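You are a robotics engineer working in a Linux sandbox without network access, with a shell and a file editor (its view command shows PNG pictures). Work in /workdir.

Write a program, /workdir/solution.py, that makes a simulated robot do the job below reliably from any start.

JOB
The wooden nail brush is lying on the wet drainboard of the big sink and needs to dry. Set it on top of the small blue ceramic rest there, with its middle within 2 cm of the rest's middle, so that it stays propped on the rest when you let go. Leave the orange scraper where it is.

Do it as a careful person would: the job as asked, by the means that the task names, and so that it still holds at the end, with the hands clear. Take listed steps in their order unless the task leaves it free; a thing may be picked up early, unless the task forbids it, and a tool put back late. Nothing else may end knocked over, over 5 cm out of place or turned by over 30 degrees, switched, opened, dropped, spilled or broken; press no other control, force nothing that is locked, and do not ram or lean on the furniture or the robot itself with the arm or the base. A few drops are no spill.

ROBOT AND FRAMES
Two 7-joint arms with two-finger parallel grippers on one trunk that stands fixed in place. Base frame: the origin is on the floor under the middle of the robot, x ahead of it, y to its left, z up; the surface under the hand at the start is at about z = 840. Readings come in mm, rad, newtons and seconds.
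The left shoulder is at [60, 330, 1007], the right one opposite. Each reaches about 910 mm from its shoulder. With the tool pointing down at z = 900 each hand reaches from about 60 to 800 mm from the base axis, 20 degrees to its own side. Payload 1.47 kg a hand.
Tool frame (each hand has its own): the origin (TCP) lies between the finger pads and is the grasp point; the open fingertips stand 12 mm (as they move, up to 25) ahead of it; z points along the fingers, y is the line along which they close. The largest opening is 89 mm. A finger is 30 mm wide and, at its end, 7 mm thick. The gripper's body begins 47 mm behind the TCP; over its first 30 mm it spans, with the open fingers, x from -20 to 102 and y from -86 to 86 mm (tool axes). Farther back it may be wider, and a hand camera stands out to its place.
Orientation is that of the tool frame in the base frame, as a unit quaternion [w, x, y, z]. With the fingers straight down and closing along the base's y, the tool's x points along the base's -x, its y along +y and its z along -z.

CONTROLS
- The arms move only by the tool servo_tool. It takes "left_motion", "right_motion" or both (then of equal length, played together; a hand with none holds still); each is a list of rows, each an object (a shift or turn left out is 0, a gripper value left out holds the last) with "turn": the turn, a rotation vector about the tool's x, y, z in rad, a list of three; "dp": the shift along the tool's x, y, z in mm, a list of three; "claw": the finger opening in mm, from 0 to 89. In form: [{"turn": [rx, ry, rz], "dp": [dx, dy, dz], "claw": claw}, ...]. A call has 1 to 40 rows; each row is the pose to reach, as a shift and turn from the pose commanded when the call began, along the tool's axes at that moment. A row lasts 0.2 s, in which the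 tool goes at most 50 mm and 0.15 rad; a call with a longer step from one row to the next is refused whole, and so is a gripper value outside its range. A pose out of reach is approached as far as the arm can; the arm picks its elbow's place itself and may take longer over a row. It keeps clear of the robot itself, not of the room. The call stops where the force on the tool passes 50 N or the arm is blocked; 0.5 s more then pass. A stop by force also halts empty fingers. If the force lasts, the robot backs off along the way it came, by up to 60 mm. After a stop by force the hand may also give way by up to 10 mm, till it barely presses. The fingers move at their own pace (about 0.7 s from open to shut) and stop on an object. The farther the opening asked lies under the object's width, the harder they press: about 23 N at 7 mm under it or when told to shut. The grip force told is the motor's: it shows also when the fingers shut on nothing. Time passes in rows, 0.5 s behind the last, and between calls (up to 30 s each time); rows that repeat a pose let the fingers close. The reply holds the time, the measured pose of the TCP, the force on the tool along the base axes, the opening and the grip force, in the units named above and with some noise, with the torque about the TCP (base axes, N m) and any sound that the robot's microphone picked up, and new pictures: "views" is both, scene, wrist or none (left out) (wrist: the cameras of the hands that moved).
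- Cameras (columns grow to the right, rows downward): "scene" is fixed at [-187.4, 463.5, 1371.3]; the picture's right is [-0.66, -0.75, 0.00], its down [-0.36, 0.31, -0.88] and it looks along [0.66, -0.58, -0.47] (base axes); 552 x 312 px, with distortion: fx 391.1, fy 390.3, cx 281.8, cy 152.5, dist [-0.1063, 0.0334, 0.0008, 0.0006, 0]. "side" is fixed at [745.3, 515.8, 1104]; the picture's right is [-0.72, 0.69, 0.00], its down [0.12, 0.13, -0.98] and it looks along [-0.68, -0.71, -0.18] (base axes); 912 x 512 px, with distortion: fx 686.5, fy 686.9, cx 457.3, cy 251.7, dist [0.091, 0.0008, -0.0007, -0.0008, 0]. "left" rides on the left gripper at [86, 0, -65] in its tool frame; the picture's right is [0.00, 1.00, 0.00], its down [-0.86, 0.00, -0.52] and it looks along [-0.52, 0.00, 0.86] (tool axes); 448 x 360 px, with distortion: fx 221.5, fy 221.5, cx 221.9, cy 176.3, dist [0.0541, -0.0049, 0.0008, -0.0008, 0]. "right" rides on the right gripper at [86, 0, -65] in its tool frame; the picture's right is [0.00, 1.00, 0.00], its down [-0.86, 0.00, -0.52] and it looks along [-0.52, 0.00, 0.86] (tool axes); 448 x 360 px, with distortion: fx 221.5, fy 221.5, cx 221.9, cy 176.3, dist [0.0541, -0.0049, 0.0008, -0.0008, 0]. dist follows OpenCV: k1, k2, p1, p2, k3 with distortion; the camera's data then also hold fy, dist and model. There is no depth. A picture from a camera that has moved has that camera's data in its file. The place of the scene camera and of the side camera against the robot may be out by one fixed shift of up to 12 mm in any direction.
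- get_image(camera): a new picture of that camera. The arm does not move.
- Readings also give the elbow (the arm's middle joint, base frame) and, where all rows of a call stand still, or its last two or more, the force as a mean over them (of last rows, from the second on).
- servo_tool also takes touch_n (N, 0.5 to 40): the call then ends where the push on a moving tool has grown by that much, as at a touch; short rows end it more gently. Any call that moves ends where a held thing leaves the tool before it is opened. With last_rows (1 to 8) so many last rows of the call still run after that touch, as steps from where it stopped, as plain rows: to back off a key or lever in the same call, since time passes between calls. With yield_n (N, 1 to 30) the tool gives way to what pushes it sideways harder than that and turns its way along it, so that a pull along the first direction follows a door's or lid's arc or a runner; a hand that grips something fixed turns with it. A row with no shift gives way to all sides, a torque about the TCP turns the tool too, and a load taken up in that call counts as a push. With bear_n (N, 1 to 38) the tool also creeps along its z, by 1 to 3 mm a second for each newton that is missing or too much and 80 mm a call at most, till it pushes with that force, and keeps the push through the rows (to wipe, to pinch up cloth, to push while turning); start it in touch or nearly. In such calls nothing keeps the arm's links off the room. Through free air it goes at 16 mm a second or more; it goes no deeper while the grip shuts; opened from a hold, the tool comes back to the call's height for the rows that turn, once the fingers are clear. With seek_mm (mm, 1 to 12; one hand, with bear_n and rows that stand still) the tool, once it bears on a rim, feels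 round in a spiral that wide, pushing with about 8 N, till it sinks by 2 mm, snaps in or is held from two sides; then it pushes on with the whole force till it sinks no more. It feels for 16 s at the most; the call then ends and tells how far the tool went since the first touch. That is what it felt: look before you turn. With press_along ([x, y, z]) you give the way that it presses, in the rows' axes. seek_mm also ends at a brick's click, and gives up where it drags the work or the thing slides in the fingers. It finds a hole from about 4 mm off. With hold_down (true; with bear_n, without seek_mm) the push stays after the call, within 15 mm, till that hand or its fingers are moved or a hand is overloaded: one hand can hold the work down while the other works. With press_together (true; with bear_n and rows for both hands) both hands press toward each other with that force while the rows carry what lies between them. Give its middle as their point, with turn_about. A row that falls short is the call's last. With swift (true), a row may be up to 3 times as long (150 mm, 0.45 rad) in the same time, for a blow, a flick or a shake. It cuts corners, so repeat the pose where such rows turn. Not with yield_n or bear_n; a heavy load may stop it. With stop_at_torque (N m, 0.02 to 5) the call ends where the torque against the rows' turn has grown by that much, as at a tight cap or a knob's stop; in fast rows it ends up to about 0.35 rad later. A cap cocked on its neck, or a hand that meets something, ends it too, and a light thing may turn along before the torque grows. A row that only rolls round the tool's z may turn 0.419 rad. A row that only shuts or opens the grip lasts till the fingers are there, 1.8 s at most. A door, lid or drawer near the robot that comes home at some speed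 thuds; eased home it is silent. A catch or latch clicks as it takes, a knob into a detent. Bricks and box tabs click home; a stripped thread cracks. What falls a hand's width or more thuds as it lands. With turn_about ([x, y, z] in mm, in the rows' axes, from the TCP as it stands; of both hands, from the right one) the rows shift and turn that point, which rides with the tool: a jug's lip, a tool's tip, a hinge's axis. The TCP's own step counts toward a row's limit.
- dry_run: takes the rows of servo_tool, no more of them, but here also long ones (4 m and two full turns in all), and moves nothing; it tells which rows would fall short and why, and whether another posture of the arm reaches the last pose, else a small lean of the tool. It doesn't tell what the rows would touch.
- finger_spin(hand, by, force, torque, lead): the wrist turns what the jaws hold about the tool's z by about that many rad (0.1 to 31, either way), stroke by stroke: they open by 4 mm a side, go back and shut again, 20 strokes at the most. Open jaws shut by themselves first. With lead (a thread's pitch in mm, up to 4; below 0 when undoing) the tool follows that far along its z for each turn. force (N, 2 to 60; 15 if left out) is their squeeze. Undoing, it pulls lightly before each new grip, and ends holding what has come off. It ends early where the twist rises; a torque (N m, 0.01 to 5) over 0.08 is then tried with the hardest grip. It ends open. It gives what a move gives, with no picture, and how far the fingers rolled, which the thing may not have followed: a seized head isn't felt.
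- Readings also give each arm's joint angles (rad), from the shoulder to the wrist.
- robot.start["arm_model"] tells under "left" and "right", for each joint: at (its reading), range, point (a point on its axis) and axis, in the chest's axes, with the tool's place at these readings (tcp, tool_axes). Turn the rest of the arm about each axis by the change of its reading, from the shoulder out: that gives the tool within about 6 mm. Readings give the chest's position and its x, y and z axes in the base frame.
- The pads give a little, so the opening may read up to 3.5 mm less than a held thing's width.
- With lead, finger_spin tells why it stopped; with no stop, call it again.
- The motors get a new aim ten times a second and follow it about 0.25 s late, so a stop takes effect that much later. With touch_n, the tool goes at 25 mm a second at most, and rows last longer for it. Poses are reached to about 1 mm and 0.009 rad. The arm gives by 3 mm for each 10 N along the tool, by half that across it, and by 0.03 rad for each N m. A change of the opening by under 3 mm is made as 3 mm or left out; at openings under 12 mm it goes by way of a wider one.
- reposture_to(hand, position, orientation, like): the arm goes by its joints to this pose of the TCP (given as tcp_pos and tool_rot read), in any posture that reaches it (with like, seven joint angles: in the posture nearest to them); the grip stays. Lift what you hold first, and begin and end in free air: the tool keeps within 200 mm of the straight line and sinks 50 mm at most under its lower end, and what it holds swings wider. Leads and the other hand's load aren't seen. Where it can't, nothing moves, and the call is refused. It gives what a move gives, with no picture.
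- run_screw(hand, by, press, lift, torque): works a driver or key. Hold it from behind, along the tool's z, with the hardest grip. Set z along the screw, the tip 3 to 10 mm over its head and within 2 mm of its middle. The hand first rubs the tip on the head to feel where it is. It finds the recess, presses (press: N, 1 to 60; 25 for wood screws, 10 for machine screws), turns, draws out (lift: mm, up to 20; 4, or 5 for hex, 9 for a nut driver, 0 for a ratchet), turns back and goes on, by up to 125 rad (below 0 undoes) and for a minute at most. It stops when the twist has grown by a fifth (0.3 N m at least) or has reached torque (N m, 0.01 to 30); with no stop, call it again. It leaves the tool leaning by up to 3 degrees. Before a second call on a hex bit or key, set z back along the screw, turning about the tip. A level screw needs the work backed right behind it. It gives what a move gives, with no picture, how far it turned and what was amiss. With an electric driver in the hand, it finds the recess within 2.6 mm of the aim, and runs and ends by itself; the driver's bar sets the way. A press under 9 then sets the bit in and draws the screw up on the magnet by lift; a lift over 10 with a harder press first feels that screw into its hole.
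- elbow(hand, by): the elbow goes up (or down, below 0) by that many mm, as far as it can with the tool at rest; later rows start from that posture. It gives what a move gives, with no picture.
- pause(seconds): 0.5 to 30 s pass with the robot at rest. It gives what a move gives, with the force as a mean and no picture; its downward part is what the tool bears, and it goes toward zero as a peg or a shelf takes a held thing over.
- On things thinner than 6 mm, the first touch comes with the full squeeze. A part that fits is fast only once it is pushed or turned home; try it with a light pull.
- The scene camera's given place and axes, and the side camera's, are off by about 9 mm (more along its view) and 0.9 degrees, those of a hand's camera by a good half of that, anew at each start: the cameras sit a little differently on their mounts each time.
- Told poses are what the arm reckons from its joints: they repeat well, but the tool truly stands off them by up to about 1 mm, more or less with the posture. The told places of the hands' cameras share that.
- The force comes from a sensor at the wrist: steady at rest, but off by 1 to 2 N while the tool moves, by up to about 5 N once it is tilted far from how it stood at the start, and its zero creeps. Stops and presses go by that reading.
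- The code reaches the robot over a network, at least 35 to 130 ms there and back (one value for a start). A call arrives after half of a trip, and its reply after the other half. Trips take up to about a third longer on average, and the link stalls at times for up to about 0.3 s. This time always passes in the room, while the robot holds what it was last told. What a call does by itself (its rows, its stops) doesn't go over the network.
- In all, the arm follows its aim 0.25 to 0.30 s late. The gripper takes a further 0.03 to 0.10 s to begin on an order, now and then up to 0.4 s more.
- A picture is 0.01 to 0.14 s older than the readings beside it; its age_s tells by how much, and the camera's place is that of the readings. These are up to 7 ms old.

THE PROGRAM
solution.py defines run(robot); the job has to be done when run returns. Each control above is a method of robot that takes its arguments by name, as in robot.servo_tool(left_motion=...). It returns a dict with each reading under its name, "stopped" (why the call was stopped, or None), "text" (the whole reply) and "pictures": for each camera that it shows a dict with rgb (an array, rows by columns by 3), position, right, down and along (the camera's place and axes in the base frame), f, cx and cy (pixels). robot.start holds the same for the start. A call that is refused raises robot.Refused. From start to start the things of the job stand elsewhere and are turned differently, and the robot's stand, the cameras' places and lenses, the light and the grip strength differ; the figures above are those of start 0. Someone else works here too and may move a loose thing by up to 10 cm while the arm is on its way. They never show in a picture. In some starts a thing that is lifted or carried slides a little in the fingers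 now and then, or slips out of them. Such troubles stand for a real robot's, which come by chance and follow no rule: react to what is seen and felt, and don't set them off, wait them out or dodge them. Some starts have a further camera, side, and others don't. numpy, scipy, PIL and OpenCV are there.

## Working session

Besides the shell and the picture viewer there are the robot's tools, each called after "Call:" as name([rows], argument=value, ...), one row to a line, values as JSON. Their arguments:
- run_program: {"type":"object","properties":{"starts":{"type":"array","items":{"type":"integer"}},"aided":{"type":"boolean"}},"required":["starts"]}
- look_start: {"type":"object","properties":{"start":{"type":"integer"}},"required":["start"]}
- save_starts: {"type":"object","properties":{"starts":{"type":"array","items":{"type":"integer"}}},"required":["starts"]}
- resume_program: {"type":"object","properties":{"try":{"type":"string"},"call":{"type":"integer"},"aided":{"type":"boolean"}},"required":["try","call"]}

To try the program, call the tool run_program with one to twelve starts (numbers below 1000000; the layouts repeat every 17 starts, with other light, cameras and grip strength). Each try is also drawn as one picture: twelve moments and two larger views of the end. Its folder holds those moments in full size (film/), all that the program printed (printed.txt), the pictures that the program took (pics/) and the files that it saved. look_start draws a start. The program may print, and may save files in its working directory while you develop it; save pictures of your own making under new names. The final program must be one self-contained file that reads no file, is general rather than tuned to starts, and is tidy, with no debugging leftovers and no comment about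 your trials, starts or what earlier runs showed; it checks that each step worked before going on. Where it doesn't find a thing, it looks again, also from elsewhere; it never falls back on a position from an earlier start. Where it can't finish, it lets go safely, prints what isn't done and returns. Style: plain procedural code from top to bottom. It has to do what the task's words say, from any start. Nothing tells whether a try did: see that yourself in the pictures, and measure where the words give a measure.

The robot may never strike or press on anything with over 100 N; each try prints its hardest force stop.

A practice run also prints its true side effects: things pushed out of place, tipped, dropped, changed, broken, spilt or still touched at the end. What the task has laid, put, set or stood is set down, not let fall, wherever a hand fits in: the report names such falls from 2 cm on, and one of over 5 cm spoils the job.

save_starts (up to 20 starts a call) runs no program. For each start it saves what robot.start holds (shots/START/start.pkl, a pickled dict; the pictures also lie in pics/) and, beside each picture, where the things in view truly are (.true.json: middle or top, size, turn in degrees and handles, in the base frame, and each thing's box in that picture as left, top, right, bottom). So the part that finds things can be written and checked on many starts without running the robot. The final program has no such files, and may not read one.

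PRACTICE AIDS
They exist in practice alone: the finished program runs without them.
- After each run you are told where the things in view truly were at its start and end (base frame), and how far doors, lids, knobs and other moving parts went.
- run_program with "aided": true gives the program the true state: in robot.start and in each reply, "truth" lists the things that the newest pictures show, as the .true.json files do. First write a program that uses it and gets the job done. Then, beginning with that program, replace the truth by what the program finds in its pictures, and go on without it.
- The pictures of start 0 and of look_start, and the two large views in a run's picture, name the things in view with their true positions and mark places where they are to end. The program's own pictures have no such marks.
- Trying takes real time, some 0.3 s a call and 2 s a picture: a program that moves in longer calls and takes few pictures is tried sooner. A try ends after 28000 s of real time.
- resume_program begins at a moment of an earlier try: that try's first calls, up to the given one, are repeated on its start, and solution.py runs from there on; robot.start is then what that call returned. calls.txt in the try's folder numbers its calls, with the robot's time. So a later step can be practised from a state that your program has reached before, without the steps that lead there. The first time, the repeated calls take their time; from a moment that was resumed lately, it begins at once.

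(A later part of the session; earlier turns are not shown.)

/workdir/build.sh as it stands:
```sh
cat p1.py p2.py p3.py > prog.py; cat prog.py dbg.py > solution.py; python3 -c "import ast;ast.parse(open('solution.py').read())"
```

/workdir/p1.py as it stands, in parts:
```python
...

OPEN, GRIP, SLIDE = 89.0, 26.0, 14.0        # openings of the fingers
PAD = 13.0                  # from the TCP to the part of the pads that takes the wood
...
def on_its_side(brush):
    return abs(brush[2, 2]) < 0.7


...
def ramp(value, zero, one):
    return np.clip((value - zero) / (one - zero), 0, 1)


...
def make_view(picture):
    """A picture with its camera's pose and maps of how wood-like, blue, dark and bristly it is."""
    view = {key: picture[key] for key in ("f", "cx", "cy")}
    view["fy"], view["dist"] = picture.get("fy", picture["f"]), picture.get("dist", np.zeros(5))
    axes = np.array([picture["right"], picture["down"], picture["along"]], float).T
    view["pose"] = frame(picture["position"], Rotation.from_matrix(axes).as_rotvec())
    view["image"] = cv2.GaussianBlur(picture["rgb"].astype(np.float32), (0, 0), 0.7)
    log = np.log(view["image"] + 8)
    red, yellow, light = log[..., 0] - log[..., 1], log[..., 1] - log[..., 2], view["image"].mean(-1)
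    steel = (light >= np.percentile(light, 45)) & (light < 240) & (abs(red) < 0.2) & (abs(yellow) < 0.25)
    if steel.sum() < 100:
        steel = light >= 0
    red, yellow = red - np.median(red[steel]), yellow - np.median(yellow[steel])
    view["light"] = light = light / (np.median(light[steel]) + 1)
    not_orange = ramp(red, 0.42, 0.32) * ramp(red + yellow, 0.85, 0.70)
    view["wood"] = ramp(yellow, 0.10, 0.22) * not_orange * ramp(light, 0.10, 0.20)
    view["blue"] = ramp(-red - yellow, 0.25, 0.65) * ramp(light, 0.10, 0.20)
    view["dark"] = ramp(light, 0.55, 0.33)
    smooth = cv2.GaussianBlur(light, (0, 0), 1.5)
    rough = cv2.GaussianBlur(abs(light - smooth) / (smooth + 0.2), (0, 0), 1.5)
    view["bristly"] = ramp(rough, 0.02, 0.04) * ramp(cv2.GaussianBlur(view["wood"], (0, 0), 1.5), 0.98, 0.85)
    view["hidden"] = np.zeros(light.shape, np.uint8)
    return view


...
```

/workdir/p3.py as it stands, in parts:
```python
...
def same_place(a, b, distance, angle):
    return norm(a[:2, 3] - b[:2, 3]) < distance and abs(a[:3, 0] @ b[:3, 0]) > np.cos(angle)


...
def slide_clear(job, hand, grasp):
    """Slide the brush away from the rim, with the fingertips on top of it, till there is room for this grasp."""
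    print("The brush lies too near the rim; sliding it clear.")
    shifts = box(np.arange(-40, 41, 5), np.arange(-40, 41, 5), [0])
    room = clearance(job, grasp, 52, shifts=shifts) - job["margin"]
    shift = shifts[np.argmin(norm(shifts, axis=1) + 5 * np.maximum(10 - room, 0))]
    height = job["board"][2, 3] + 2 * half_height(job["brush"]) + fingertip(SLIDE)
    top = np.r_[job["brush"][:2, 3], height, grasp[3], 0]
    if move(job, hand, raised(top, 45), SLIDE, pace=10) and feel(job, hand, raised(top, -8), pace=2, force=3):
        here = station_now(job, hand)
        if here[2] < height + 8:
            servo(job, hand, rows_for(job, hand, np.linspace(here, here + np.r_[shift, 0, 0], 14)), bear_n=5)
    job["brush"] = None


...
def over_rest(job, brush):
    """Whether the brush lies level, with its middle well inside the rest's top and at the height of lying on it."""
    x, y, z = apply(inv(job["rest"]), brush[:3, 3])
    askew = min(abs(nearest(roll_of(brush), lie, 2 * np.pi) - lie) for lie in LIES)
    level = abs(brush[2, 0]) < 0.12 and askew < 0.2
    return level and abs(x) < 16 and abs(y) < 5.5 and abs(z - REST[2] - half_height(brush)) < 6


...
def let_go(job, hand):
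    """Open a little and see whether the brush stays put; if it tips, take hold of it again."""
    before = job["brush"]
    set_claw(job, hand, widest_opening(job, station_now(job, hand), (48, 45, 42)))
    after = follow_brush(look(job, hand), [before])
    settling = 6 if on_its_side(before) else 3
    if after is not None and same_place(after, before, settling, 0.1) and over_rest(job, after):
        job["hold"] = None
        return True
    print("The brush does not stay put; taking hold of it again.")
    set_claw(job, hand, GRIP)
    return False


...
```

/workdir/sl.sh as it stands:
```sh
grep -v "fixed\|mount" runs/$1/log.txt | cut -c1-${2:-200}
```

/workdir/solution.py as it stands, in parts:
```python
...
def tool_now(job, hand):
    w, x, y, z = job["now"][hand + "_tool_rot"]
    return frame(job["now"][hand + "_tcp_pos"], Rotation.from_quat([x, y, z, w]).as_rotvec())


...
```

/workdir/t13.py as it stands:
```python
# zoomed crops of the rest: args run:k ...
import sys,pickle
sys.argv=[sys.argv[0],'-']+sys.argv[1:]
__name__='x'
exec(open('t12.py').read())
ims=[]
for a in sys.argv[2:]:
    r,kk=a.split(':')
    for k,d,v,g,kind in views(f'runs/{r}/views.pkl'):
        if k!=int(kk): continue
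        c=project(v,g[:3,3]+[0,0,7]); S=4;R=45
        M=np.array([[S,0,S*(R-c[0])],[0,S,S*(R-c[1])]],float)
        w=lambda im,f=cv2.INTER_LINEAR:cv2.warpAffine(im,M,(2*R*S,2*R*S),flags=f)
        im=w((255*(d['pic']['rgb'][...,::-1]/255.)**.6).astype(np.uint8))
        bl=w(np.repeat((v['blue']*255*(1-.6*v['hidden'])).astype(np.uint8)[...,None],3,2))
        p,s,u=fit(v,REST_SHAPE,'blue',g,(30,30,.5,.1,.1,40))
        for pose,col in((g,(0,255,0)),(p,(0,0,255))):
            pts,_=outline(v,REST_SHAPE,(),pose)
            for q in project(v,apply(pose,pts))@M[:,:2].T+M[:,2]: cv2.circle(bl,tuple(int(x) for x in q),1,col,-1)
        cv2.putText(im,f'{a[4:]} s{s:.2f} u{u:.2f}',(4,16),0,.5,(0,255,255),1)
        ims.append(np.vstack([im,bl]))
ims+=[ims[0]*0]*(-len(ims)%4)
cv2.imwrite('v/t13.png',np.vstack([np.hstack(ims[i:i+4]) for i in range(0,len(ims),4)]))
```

View /workdir/v/m.png

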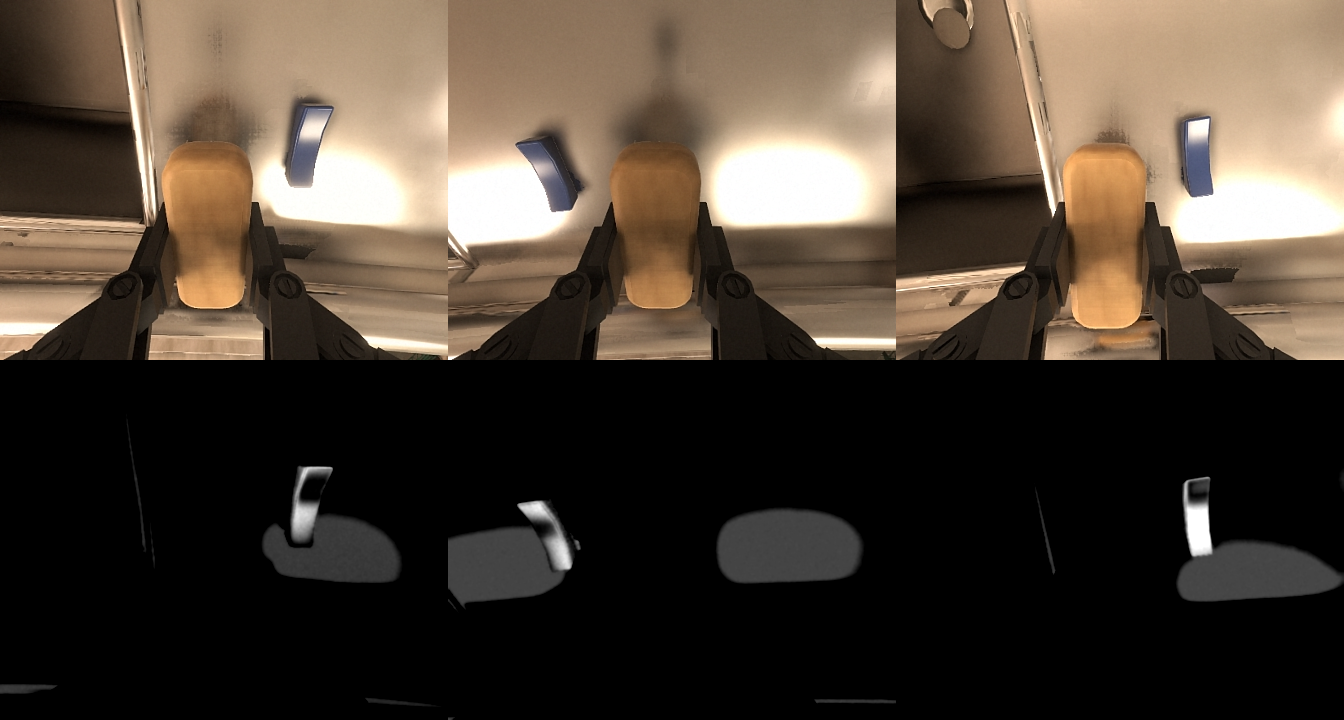

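```bash
cd /workdir && cat t12.py; echo ------; cat t8.py; python - <<'E'
import glob,cv2,numpy as np
v=[]
for f in glob.glob('/workdir/runs/0[234]*/pics/000_right.png')+glob.glob('/workdir/runs/0[234]*/pics/000_left.png'):
    im=cv2.imread(f); l=im.mean(-1); m=l>=np.percentile(l,99.8)
    v.append(np.median(im[m],0))
v=np.array(v); print(len(v),np.percentile(v,[0,5,25,50,100],axis=0))
E
```

```text
# regression of spot_rest on logged hand views; args: source edit "old=>new" (or -), run globs
import sys,glob,pickle,os
os.environ['OMP_NUM_THREADS']='1'
src=open('p1.py').read()
for e in sys.argv[1].split(';;'):
    if '=>' in e:
        a,b=e.split('=>'); assert a in src,a; src=src.replace(a,b)
exec(src); cv2.setNumThreads(1)
np.set_printoptions(suppress=True)
def views(f):
    for k,d in enumerate(pickle.load(open(f,'rb'))):
        if 'tool' not in d or d.get('board') is None or not d.get('truth'): continue
        t=[x for x in d['truth'] if x['name']=='chopstick rest']
        if not t: continue
        t=t[0]; v=make_view(d['pic']); v.update({k:d[k] for k in('pose','hidden','tool')})
        c=np.array(t['centre'],float); c[2]=840; g=frame(c,[0,0,np.radians(t['yaw'])])
        px=project(v,c); H,W=v['hidden'].shape
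        if not(15<px[0]<W-15 and 15<px[1]<H-15): continue
        held=d['hold'] is not None and d['opening']<40
        if held: v['hidden']=v['hidden']|silhouette(v,[BRUSH_POINTS],d['tool']@d['hold'],1)
        sil=silhouette(v,REST_SHAPE,g); cover=v['hidden'].copy()
        b=[x for x in d['truth'] if x['name']=='nail brush']
        if b and not held: cover|=silhouette(v,[BRUSH_POINTS],frame(b[0]['centre'],[0,0,np.radians(b[0]['yaw'])]))
        vis=(sil>cover).sum()/max(sil.sum(),1)
        dist=norm((d['tool'][:3,3]-c))
        kind=('held' if held else 'near' if dist<190 else 'far')+('' if vis>0.9 else '-part' if vis>.1 else '-hid')
        yield k,d,v,g,kind
def one(f):
    out=[]
    for k,d,v,g,kind in views(f):
        p,q=spot_rest(v,d['board'])
        out.append((kind,f.split('/')[1],k,None if p is None else (norm((p[:3,3]-g[:3,3])[:2]),abs(apply(inv(g),p[:3,3])[1]),abs(np.degrees(nearest(heading_of(p)-heading_of(g),0,np.pi))),q)))
    return out
if __name__=='__main__':
    from multiprocessing import Pool
    files=sorted(f for g in sys.argv[2:] for f in glob.glob(f'runs/{g}/views.pkl'))
    with Pool(os.cpu_count()) as P: R=sum(P.map(one,files),[])
    pickle.dump(R,open('t12.pkl','wb'))
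    for kind in sorted({x[0] for x in R}):
        r=[x for x in R if x[0]==kind]; a=np.array([x[3] for x in r if x[3]] or [[0,0,0,0]])
        good=a[a[:,3]>.7] if (a[:,3]>.7).any() else a*0
        print(kind,len(r),'none',sum(x[3] is None for x in r),'q<.6:',(a[:,3]<.6).sum(),'| xy,across,yaw,q mean',np.round(a.mean(0),2),'max',np.round(a.max(0)[:3],1),'max(q>.7)',np.round(good.max(0)[:3],1))
        if kind in('held','near'):
            print('     ',' '.join(f"{x[1]}:{x[2]}"+('' if x[3] is None else f"({x[3][0]:.1f},{x[3][3]:.2f})") for x in r if x[3] is None or x[3][3]<.6 or x[3][0]>3))
------
# regression of spot_brush on logged hand views; args: source edit "old=>new" (or -), run globs
import sys,glob,pickle,os
os.environ['OMP_NUM_THREADS']='1'
src=open('p1.py').read()
for e in sys.argv[1].split(';;'):
    if '=>' in e:
        a,b=e.split('=>'); assert a in src,a; src=src.replace(a,b)
exec(src); cv2.setNumThreads(1)
np.set_printoptions(suppress=True)
def one(f):
    out=[]
    for k,d in enumerate(pickle.load(open(f,'rb'))):
        if 'tool' not in d or d.get('board') is None or not d.get('truth'): continue
        t=[x for x in d['truth'] if x['name']=='nail brush']
        if not t or t[0]['tilt']>5: continue
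        t=t[0]; v=make_view(d['pic']); v.update({k:d[k] for k in('pose','hidden','tool')})
        c=np.array(t['centre'],float); px=project(v,c); H,W=v['hidden'].shape
        if not(30<px[0]<W-30 and 30<px[1]<H-30): continue
        dist=norm(d['tool'][:3,3]-c)
        if dist<35:
            g=frame(c+[1,1,0],[0,0,np.radians(t['yaw'])]); p,q=fit_brush(v,g,(6,6,3,4,8,6),.3); kind='held' if d['opening']<40 else 'open'
            if not q: p=None
        else:
            p,q=spot_brush(v,d['board']); kind='near' if dist<90 else 'mid' if dist<190 else 'far'
        out.append((kind,f.split('/')[1],k,None if p is None else (norm((p[:3,3]-c)[:2]),p[2,3]-c[2],abs(np.degrees(np.arcsin(p[2,0]))),abs(np.degrees(roll_of(p))),q)))
    return out
from multiprocessing import Pool
files=sorted(f for g in sys.argv[2:] for f in glob.glob(f'runs/{g}/views.pkl'))
with Pool(os.cpu_count()) as P: R=sum(P.map(one,files),[])
for kind in('held','open','near','mid','far'):
    r=[x for x in R if x[0]==kind]; a=np.array([x[3] for x in r if x[3]])
    print(kind,len(r),'none',sum(x[3] is None for x in r),'| xy,z,pitch,roll,q mean',np.round(abs(a).mean(0),2),'max',np.round(abs(a).max(0)[:4],1),'qmin %.2f'%a[:,4].min(),'zbias %.1f'%a[:,1].mean())
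    for x in r:
        if x[3] is None or (kind in('held','open','near') and (x[3][0]>3 or abs(x[3][1])>3.5 or x[3][2]>5)) or x[3][3]>20: print('    ',x[1],x[2],None if x[3] is None else np.round(x[3],1))
282 [[141.   162.   179.  ]
 [163.2  185.   196.  ]
 [198.   213.   222.25]
 [215.   231.   238.  ]
 [255.   255.   255.  ]]
```

```bash
cd /workdir && cp p1.py p1_v6.py && cp p3.py p3_v6.py && (time python t12.py - '02[1-6]*' '043*' | cut -c1-900) 2>&1 | tail -20
python - <<'E'
s=open('/workdir/p1.py').read()
a='''    view["wood"] = ramp(yellow, 0.10, 0.22) * not_orange * ramp(light, 0.10, 0.20)
    view["blue"] = ramp(-red - yellow, 0.25, 0.65) * ramp(light, 0.10, 0.20)
'''
b='''    well_lit = ramp(light, 0.10, 0.20) * ramp(view["image"].min(-1), 220, 190)
    view["wood"] = ramp(yellow, 0.10, 0.22) * not_orange * well_lit
    view["blue"] = ramp(-red - yellow, 0.25, 0.65) * well_lit
'''
assert a in s
open('/workdir/p1.py','w').write(s.replace(a,b))
E
python t12.py - '02[1-6]*' '043*' | cut -c1-900
```

```text
far 100 none 13 q<.6: 0 | xy,across,yaw,q mean [2.62 1.68 1.02 0.9 ] max [12.5 12.4  7.2] max(q>.7) [12.5 12.4  7.2]
far-part 6 none 6 q<.6: 1 | xy,across,yaw,q mean [0. 0. 0. 0.] max [0 0 0] max(q>.7) [0 0 0]
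held 120 none 18 q<.6: 5 | xy,across,yaw,q mean [2.1  0.58 1.48 0.83] max [90.2  5.1 89.6] max(q>.7) [1.8 1.6 1.9]
      022_start56:21 022_start56:29(7.3,0.38) 023_start67:12(15.6,0.56) 023_start82:10 024_start67:12(14.3,0.52) 026_start16:6(2.6,0.52) 026_start16:12(2.6,0.36) 043_start6805:12 043_start6805:13 043_start6805:14 043_start6805:15 043_start6805:16 043_start6805:17 043_start6805:18 043_start6805:26 043_start6805:27 043_start6805:28 043_start6805:29 043_start6805:30 043_start6805:31 043_start6805:32 043_start6805:40 043_start6805:41 043_start6805:42(90.2,0.63)
held-hid 104 none 104 q<.6: 1 | xy,across,yaw,q mean [0. 0. 0. 0.] max [0 0 0] max(q>.7) [0 0 0]
held-part 15 none 9 q<.6: 3 | xy,across,yaw,q mean [1.28 0.54 0.33 0.66] max [2.  1.  0.8] max(q>.7) [1.  1.  0.3]
near 99 none 5 q<.6: 7 | xy,across,yaw,q mean [1.89 0.7  0.85 0.83] max [19.1  3.3  7.4] max(q>.7) [3.3 2.2 4.4]
      022_start56:13(3.1,0.79) 022_start56:15(3.2,0.79) 022_start56:16(3.3,0.89) 022_start56:18(3.2,0.86) 022_start56:28(8.9,0.41) 023_start67:11(9.1,0.55) 024_start101:4(19.1,0.47) 024_start67:10(9.8,0.66) 024_start67:11(9.6,0.51) 025_start0:11(0.9,0.36) 026_start16:11(10.6,0.27) 043_start6805:10 043_start6805:11 043_start6805:25 043_start6805:38 043_start6805:39 043_start6816:4(0.6,0.55)
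near-hid 94 none 93 q<.6: 1 | xy,across,yaw,q mean [101.44  36.43  77.53   0.27] max [101.4  36.4  77.5] max(q>.7) [0. 0. 0.]
near-part 25 none 14 q<.6: 5 | xy,across,yaw,q mean [3.27 1.44 0.9  0.58] max [10.7  4.   3.6] max(q>.7) [2.7 0.6 1.4]

real	1m3.537s
user	1m52.871s
sys	0m0.622s
far 100 none 13 q<.6: 0 | xy,across,yaw,q mean [2.62 1.68 1.02 0.9 ] max [12.5 12.4  7.2] max(q>.7) [12.5 12.4  7.2]
far-part 6 none 6 q<.6: 1 | xy,across,yaw,q mean [0. 0. 0. 0.] max [0 0 0] max(q>.7) [0 0 0]
held 120 none 2 q<.6: 5 | xy,across,yaw,q mean [1.15 0.51 0.59 0.83] max [15.6  2.3  2.3] max(q>.7) [1.8 1.6 1.9]
      022_start56:21 022_start56:29(7.3,0.38) 023_start67:12(15.6,0.56) 023_start82:10 024_start67:12(14.3,0.52) 026_start16:6(2.6,0.52) 026_start16:12(2.6,0.36)
held-hid 104 none 104 q<.6: 1 | xy,across,yaw,q mean [0. 0. 0. 0.] max [0 0 0] max(q>.7) [0 0 0]
held-part 15 none 9 q<.6: 3 | xy,across,yaw,q mean [1.28 0.54 0.33 0.66] max [2.  1.  0.8] max(q>.7) [1.  1.  0.3]
near 99 none 0 q<.6: 7 | xy,across,yaw,q mean [1.84 0.68 0.83 0.84] max [19.1  3.3  7.4] max(q>.7) [3.3 2.2 4.4]
      022_start56:13(3.1,0.79) 022_start56:15(3.2,0.79) 022_start56:16(3.3,0.89) 022_start56:18(3.2,0.86) 022_start56:28(8.9,0.41) 023_start67:11(9.1,0.55) 024_start101:4(19.1,0.47) 024_start67:10(9.8,0.66) 024_start67:11(9.6,0.51) 025_start0:11(0.9,0.36) 026_start16:11(10.6,0.27) 043_start6816:4(0.6,0.55)
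near-hid 94 none 93 q<.6: 1 | xy,across,yaw,q mean [101.44  36.43  77.53   0.27] max [101.4  36.4  77.5] max(q>.7) [0. 0. 0.]
near-part 25 none 14 q<.6: 5 | xy,across,yaw,q mean [3.27 1.44 0.9  0.58] max [10.7  4.   3.6] max(q>.7) [2.7 0.6 1.4]
```

```bash
cd /workdir && python t8.py ' * ramp(view["image"].min(-1), 220, 190)=>' '02[2-4]*' '043*' | cut -c1-200 | grep -v "^     "; echo; python t8.py - '02[2-4]*' '043*' | cut -c1-200 ; python t13.py 022_start56:21 022_start56:29 023_start82:10 023_start67:12 024_start101:4 043_start6805:13
```

```text
held 251 none 1 | xy,z,pitch,roll,q mean [0.71 0.59 0.51 0.71 0.96] max [4.2 3.3 4.4 3.5] qmin 0.72 zbias -0.5
open 110 none 0 | xy,z,pitch,roll,q mean [0.57 0.49 0.46 0.42 0.96] max [1.3 1.5 1.6 2.5] qmin 0.67 zbias -0.4
near 110 none 0 | xy,z,pitch,roll,q mean [0.89 0.53 0.73 0.64 0.9 ] max [8.  3.1 9.  7.6] qmin 0.34 zbias -0.3
mid 179 none 0 | xy,z,pitch,roll,q mean [2.12 4.27 4.39 1.05 0.91] max [ 9.2 23.4 19.8  4.1] qmin 0.58 zbias 1.2
far 47 none 0 | xy,z,pitch,roll,q mean [2.78 2.03 2.31 4.94 0.94] max [ 24.4   8.1   5.6 179.7] qmin 0.49 zbias -0.1

held 251 none 1 | xy,z,pitch,roll,q mean [0.71 0.59 0.51 0.71 0.96] max [4.2 3.3 4.4 3.5] qmin 0.72 zbias -0.5
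     043_start6800 16 None
     043_start6812 12 [ 4.2 -3.1  1.3  0.5  0.9]
     043_start6812 14 [ 3.2 -2.2  0.2  0.3  1. ]
     043_start6812 16 [ 3.6 -2.6  3.2  1.   0.9]
open 110 none 0 | xy,z,pitch,roll,q mean [0.57 0.49 0.46 0.42 0.96] max [1.3 1.5 1.6 2.5] qmin 0.67 zbias -0.4
near 110 none 0 | xy,z,pitch,roll,q mean [0.89 0.53 0.73 0.64 0.9 ] max [8.  3.1 9.  7.6] qmin 0.34 zbias -0.3
     023_start73 7 [4.1 0.  5.4 0.3 0.8]
     043_start6800 14 [ 4.8 -0.9  4.6  0.1  0.9]
     043_start6805 4 [8.  1.1 9.  0.1 0.5]
     043_start6805 10 [2.8 3.1 5.6 7.6 0.7]
mid 179 none 0 | xy,z,pitch,roll,q mean [2.12 4.27 4.39 1.05 0.91] max [ 9.2 23.4 19.8  4.1] qmin 0.58 zbias 1.2
far 47 none 0 | xy,z,pitch,roll,q mean [2.78 2.03 2.31 4.94 0.94] max [ 24.4   8.1   5.6 179.7] qmin 0.49 zbias -0.1
     043_start6805 6 [ 24.4  -5.    1.8 179.7   0.5]
```

View /workdir/v/t13.png

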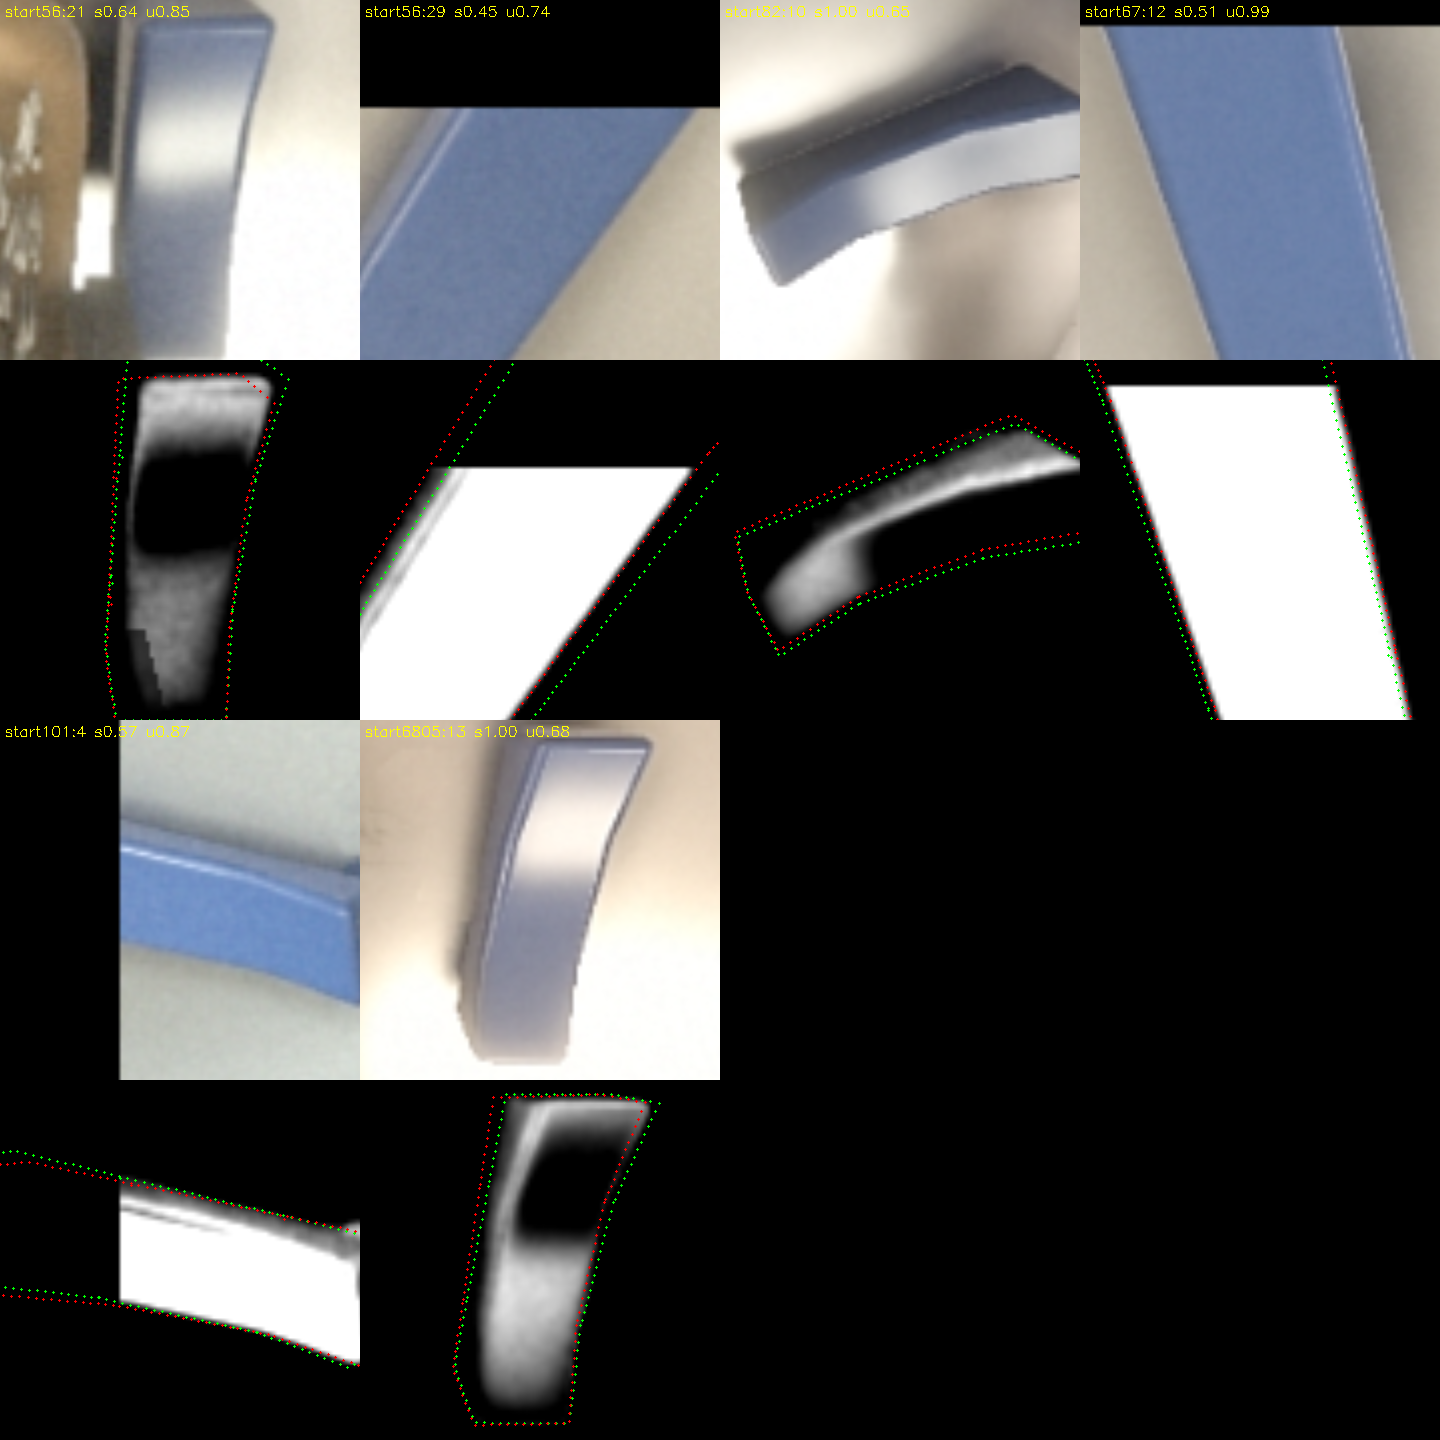

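```bash
cd /workdir && python - <<'E'
s=open('p3.py').read()
a='''    top = np.r_[job["brush"][:2, 3], height, grasp[3], 0]
'''
b='''    top = np.r_[job["brush"][:2, 3] + shift[:2] * 6 / max(norm(shift), 6), height, grasp[3], 0]
'''
assert a in s; s=s.replace(a,b)
a='''    settling = 6 if on_its_side(before) else 3
    if after is not None and same_place(after, before, settling, 0.1) and over_rest(job, after):
        job["hold"] = None
        return True
'''
b='''    if after is not None and over_rest(job, after):
        sideways = (after - before)[:3, 3] @ tool_now(job, hand)[:3, 1]
        if abs(sideways) < (6 if on_its_side(before) else 3):
            job["hold"] = None
            return True
'''
assert a in s; s=s.replace(a,b)
open('p3.py','w').write(s)
E
sed -i 's/OPEN, GRIP, SLIDE = 89.0, 26.0, 14.0/OPEN, GRIP, SLIDE = 89.0, 26.0, 13.0/' p1.py
sh build.sh && cat stage.py >> solution.py
```

```text
(no output)
```

Call:
run_program(starts=[6815,6805,6812,6809,6800,6807,6832,6831,6820,6833], aided=true)

```text
start 6815: the program ran to its end; ended at 126 s after 66 calls; force stops 0; side effects: none; picture: runs/044_start6815/film.png
truly, at the start (base frame, mm): nail brush middle [350.0, -95.0, 857.0], turned 180.0 degrees; chopstick rest middle [819.0, -94.0, 847.0], turned -115.0 degrees
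truly, at the end (base frame, mm): nail brush middle [819.0, -94.0, 872.0], turned -165.0 degrees; chopstick rest middle [819.0, -94.0, 847.0], turned -115.0 degrees; dough scraper middle [728.0, 20.0, 841.0], turned 180.0 degrees; hand sink hot tap middle [944.0, -450.0, 952.0], turned to 0.0 degrees (shut 0.0, open 80.0)
truly, parts that move: hand sink hot tap turns from 0 (shut) to 80 (open) degrees: 0 at the start, 0 to 0 on the way, 0 at the end
STAGED [([114.0, -374.0, 17.0], -180.0, 0), ([575.0, -321.0, 7.0], -115.0, 0)]
Things are not where they were; planning anew.
The brush lies too near the rim; sliding it clear.
The brush lies on the rest.

start 6805: the program ran to its end; ended at 107 s after 92 calls; force stops 0; side effects: none; picture: runs/044_start6805/film.png
truly, at the start (base frame, mm): nail brush middle [284.0, 230.0, 857.0], turned 180.0 degrees; chopstick rest middle [309.0, 167.0, 847.0], turned 4.0 degrees; dough scraper middle [570.0, 212.0, 841.0], turned 180.0 degrees
truly, at the end (base frame, mm): nail brush middle [310.0, 167.0, 872.0], turned -176.0 degrees; chopstick rest middle [309.0, 167.0, 847.0], turned 4.0 degrees; dough scraper middle [570.0, 212.0, 841.0], turned 180.0 degrees
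STAGED [([30.0, -46.0, 17.0], -180.0, 0), ([70.0, -107.0, 7.0], 4.0, 0)]
The brush lies on the rest.

start 6812: the program ran to its end; ended at 111 s after 64 calls; force stops 0; side effects: none; picture: runs/044_start6812/film.png
truly, at the start (base frame, mm): nail brush middle [337.0, -1.0, 857.0], turned -180.0 degrees; chopstick rest middle [386.0, -187.0, 847.0], turned 6.0 degrees; dough scraper middle [481.0, -30.0, 841.0], turned 180.0 degrees
truly, at the end (base frame, mm): nail brush middle [390.0, -183.0, 872.0], turned 165.0 degrees; chopstick rest middle [385.0, -186.0, 847.0], turned 6.0 degrees; dough scraper middle [481.0, -30.0, 841.0], turned 180.0 degrees
STAGED [([150.0, -326.0, 17.0], -180.0, 0), ([142.0, -370.0, 7.0], 6.0, 0)]
The brush does not stay put; taking hold of it again.
The brush lies on the rest.

start 6809: the program ran to its end; ended at 121 s after 61 calls; force stops 0; side effects: none; picture: runs/044_start6809/film.png
truly, at the start (base frame, mm): nail brush middle [659.0, -110.0, 857.0], turned 180.0 degrees; chopstick rest middle [428.0, -145.0, 847.0], turned -36.0 degrees; dough scraper middle [683.0, -30.0, 841.0], turned 180.0 degrees
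truly, at the end (base frame, mm): nail brush middle [429.0, -145.0, 872.0], turned 144.0 degrees; chopstick rest middle [428.0, -145.0, 847.0], turned -36.0 degrees; dough scraper middle [683.0, -30.0, 841.0], turned 180.0 degrees
truly, parts that move: hand sink hot tap turns from 0 (shut) to 80 (open) degrees: 0 at the start, 0 to 0 on the way, 0 at the end
STAGED [([402.0, -374.0, 17.0], 179.0, 0), ([144.0, -318.0, 7.0], -36.0, 0)]
The brush lies too near the rim; sliding it clear.
The brush lies on the rest.

start 6800: the program ran to its end; ended at 117 s after 62 calls; force stops 0; side effects: none; picture: runs/044_start6800/film.png
truly, at the start (base frame, mm): nail brush middle [333.0, -35.0, 857.0], turned 180.0 degrees; chopstick rest middle [359.0, 134.0, 847.0], turned -17.0 degrees; dough scraper middle [549.0, 20.0, 841.0], turned 180.0 degrees
truly, at the end (base frame, mm): nail brush middle [358.0, 134.0, 872.0], turned -17.0 degrees; chopstick rest middle [360.0, 134.0, 847.0], turned -17.0 degrees; dough scraper middle [549.0, 20.0, 841.0], turned 180.0 degrees
STAGED [([25.0, -374.0, 17.0], 180.0, 0), ([77.0, -90.0, 7.0], -17.0, 0)]
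The brush lies too near the rim; sliding it clear.
The brush lies on the rest.

start 6807: the program ran to its end; ended at 119 s after 60 calls; force stops 0; side effects: none; picture: runs/044_start6807/film.png
truly, at the start (base frame, mm): nail brush middle [524.0, 145.0, 857.0], turned 180.0 degrees; chopstick rest middle [525.0, -126.0, 847.0], turned -1.0 degrees; dough scraper middle [581.0, -30.0, 841.0], turned 180.0 degrees
truly, at the end (base frame, mm): nail brush middle [527.0, -126.0, 872.0], turned 179.0 degrees; chopstick rest middle [525.0, -126.0, 847.0], turned -1.0 degrees; dough scraper middle [581.0, -30.0, 841.0], turned 180.0 degrees
truly, parts that move: sanitize bay drain poppet slides from 0 (shut) to 22 (open) mm: -0 at the start, -0 to -0 on the way, -0 at the end
STAGED [([239.0, -25.0, 17.0], 180.0, 0), ([252.0, -298.0, 7.0], -1.0, 0)]
The brush lies on the rest.

start 6832: the program ran to its end; ended at 149 s after 82 calls; force stops 0; side effects: none; picture: runs/044_start6832/film.png
truly, at the start (base frame, mm): nail brush middle [350.0, -95.0, 857.0], turned 180.0 degrees; chopstick rest middle [819.0, -94.0, 847.0], turned -115.0 degrees; dough scraper middle [728.0, 20.0, 841.0], turned 180.0 degrees
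truly, at the end (base frame, mm): nail brush middle [818.0, -93.0, 872.0], turned -165.0 degrees; chopstick rest middle [819.0, -94.0, 847.0], turned -115.0 degrees; dough scraper middle [728.0, 20.0, 841.0], turned 180.0 degrees; hand sink hot tap middle [944.0, -450.0, 952.0], turned to 0.0 degrees (shut 0.0, open 80.0)
truly, parts that move: hand sink hot tap turns from 0 (shut) to 80 (open) degrees: 0 at the start, 0 to 0 on the way, 0 at the end
STAGED [([111.0, -375.0, 17.0], 180.0, 0), ([567.0, -323.0, 7.0], -115.0, 0)]
The brush lies too near the rim; sliding it clear.
The brush has slipped out of the fingers; looking for it.
The brush lies on the rest.

start 6831: the program ran to its end; ended at 121 s after 60 calls; force stops 0; side effects: none; picture: runs/044_start6831/film.png
truly, at the start (base frame, mm): nail brush middle [537.0, 110.0, 857.0], turned 135.0 degrees; chopstick rest middle [501.0, -132.0, 847.0], turned 75.0 degrees
truly, at the end (base frame, mm): nail brush middle [506.0, -120.0, 872.0], turned 135.0 degrees; chopstick rest middle [501.0, -132.0, 847.0], turned 75.0 degrees; dough scraper middle [797.0, -9.0, 841.0], turned 135.0 degrees; hand soap pump middle [529.0, -790.0, 1254.0], slid to -0.0 (shut 0.0, open 16.0); hand sink hot tap middle [632.0, -703.0, 952.0], turned to 0.0 degrees (shut 0.0, open 80.0)
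truly, parts that move: hand soap pump slides from 0 (shut) to 16 (open) mm: -0 at the start, -0 to -0 on the way, -0 at the end; hand sink hot tap turns from 0 (shut) to 80 (open) degrees: 0 at the start, 0 to 0 on the way, 0 at the end
STAGED [([63.0, -376.0, 17.0], 135.0, 0), ([214.0, -366.0, 7.0], 75.0, 0)]
The brush lies too near the rim; sliding it clear.
The brush lies on the rest.

start 6820: the program ran to its end; ended at 111 s after 60 calls; force stops 0; side effects: none; picture: runs/044_start6820/film.png
truly, at the start (base frame, mm): nail brush middle [509.0, 35.0, 857.0], turned -180.0 degrees; chopstick rest middle [294.0, -130.0, 847.0], turned -79.0 degrees; dough scraper middle [570.0, 144.0, 841.0], turned 180.0 degrees
truly, at the end (base frame, mm): nail brush middle [293.0, -124.0, 872.0], turned -178.0 degrees; chopstick rest middle [294.0, -130.0, 847.0], turned -79.0 degrees; dough scraper middle [570.0, 144.0, 841.0], turned 180.0 degrees
STAGED [([144.0, -374.0, 17.0], 180.0, 0), ([62.0, -352.0, 7.0], -79.0, 0)]
The brush lies too near the rim; sliding it clear.
The brush lies on the rest.

start 6833: the program ran to its end; ended at 102 s after 51 calls; force stops 0; side effects: none; picture: runs/044_start6833/film.png
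truly, at the start (base frame, mm): nail brush middle [428.0, 181.0, 857.0], turned 180.0 degrees; chopstick rest middle [377.0, 64.0, 847.0], turned -104.0 degrees; dough scraper middle [570.0, -74.0, 841.0], turned 180.0 degrees
truly, at the end (base frame, mm): nail brush middle [293.0, 55.0, 872.0], turned 72.0 degrees; chopstick rest middle [293.0, 55.0, 847.0], turned -109.0 degrees; dough scraper middle [570.0, -74.0, 841.0], turned 180.0 degrees
STAGED [([171.0, -112.0, 17.0], 180.0, 0), ([57.0, -171.0, 7.0], -109.0, 0)]
Things are not where they were; planning anew.
The brush lies on the rest.
```

```bash
cd /workdir && sh sl.sh 044_start6812 190 | tail -32; sh build.sh && cp prog.py solution.py && awk 'length>120' solution.py; grep -n -i "truth\|DEV\|if False\|open(" solution.py; python -m pyflakes solution.py 2>&1 | head
```

```text
    hold True [-35.8   0.   16.9] pitch 2.2 w 35.6 [ 464.6 -146.9  886.3] h-13.9 roll0.2 pitch1.3 ERR [ 3.6 -0.9 -2.7] 0.1 truetilt 2
    spot_rest hand [ 385.8 -184.6  840.3] h5.7 roll0.0 pitch0.0 ERR [-0.2  0.4  0.6] -0.3 truetilt 0 q0.82
[69.1] choose_placing (array([ 357.43, -172.3 ,  889.93,   -0.25,    0.04]), 'room', array([-0.2]), 'off', array([ 6. ,  3. , 31.4]), 'phi', -20)
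    route [[430.0, -138.0, 906.0], [357.0, -172.0, 906.0]]
[71.3] carry True [ 357.1  -172.7   906.     -0.25    0.04]
    hold True [-35.9  -0.2  16.9] pitch 2.4 w 35.6 [ 391.4 -181.6  887.8] h-14.1 roll-0.0 pitch0.2 ERR [ 3.4 -1.6 -2.2] -0.1 truetilt 3
    spot_rest hand None q0.00
   [77.5] stopped: stopped in row 12 (left hand): the force on the tool changed by as much as was asked; the commanded pose now l [ 357.7  -171.8   888.9    -0.25    0.04]
    hold True [-35.9  -0.2  16.8] pitch 2.2 w 35.6 [ 392.2 -180.6  871. ] h-13.4 roll0.4 pitch-0.0 ERR [ 3.2 -1.6 -2. ] 0.6 truetilt 3
[78.3] lower_onto_rest True
    follow [ 387.9 -177.7  871.9] h-14.6 roll-4.5 pitch2.9 ERR [-0.1 -0.7 -0.1] 0.4 truetilt 5
The brush does not stay put; taking hold of it again.
[82.0] let_go False
[82.0] choose_placing (array([ 357.38, -172.05,  889.79,   -0.25,    0.04]), 'room', array([-0.]), 'off', array([ 6. ,  3. , 31.4]), 'phi', -20)
    route [[358.0, -172.0, 906.0], [398.0, -120.0, 906.0], [450.0, -160.0, 906.0]]
[86.2] carry True [ 450.2  -159.5   904.7    -0.25    0.04]
    hold True [-33.9  -0.1  17.7] pitch 5.5 w 36.0 [ 482.1 -167.8  885.7] h-13.6 roll-0.1 pitch3.3 ERR [ 2.1 -0.8 -2.3] 0.4 truetilt 2
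    spot_rest hand [ 386.  -186.4  839.5] h5.5 roll-0.0 pitch-0.0 ERR [ 1.  -0.4 -0.2] -0.5 truetilt 0 q0.98
[87.0] choose_placing (array([ 360.68, -174.72,  891.8 ,   -0.25,    0.1 ]), 'room', array([-1.8]), 'off', array([ 6. ,  3. , 31.4]), 'phi', -20)
    route [[450.0, -159.0, 908.0], [398.0, -122.0, 908.0], [361.0, -175.0, 908.0]]
[92.1] carry True [ 360.6  -175.1   908.1    -0.25    0.09]
    hold True [-32.8  -0.1  16.9] pitch 4.8 w 36.0 [ 390.9 -182.4  887.7] h-13.7 roll-0.2 pitch-0.2 ERR [ 1.9 -0.4 -1.3] 0.3 truetilt 3
    spot_rest hand None q0.00
   [98.5] stopped: stopped in row 8 (left hand): the force on the tool changed by as much as was asked; the commanded pose now li [ 362.   -175.1   891.4    -0.25    0.08]
    hold True [-32.7  -0.   16.7] pitch 4.7 w 36.0 [ 392.2 -183.   872. ] h-13.8 roll-0.7 pitch-0.0 ERR [ 1.2 -1.  -1. ] 0.2 truetilt 3
[99.3] lower_onto_rest True
    follow [ 390.7 -183.1  871.8] h-15.3 roll0.0 pitch0.9 ERR [ 0.7 -0.1 -0.2] -0.3 truetilt 0
[101.6] let_go True
    spot_brush hand [ 390.4 -182.5  872.2] h-15.3 roll1.4 pitch0.3 ERR [0.4 0.5 0.2] -0.3 truetilt 0 q0.93
    spot_rest hand None q0.00
[106.8] stays_on_rest True
The brush lies on the rest.
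python3.13: No module named pyflakes
```

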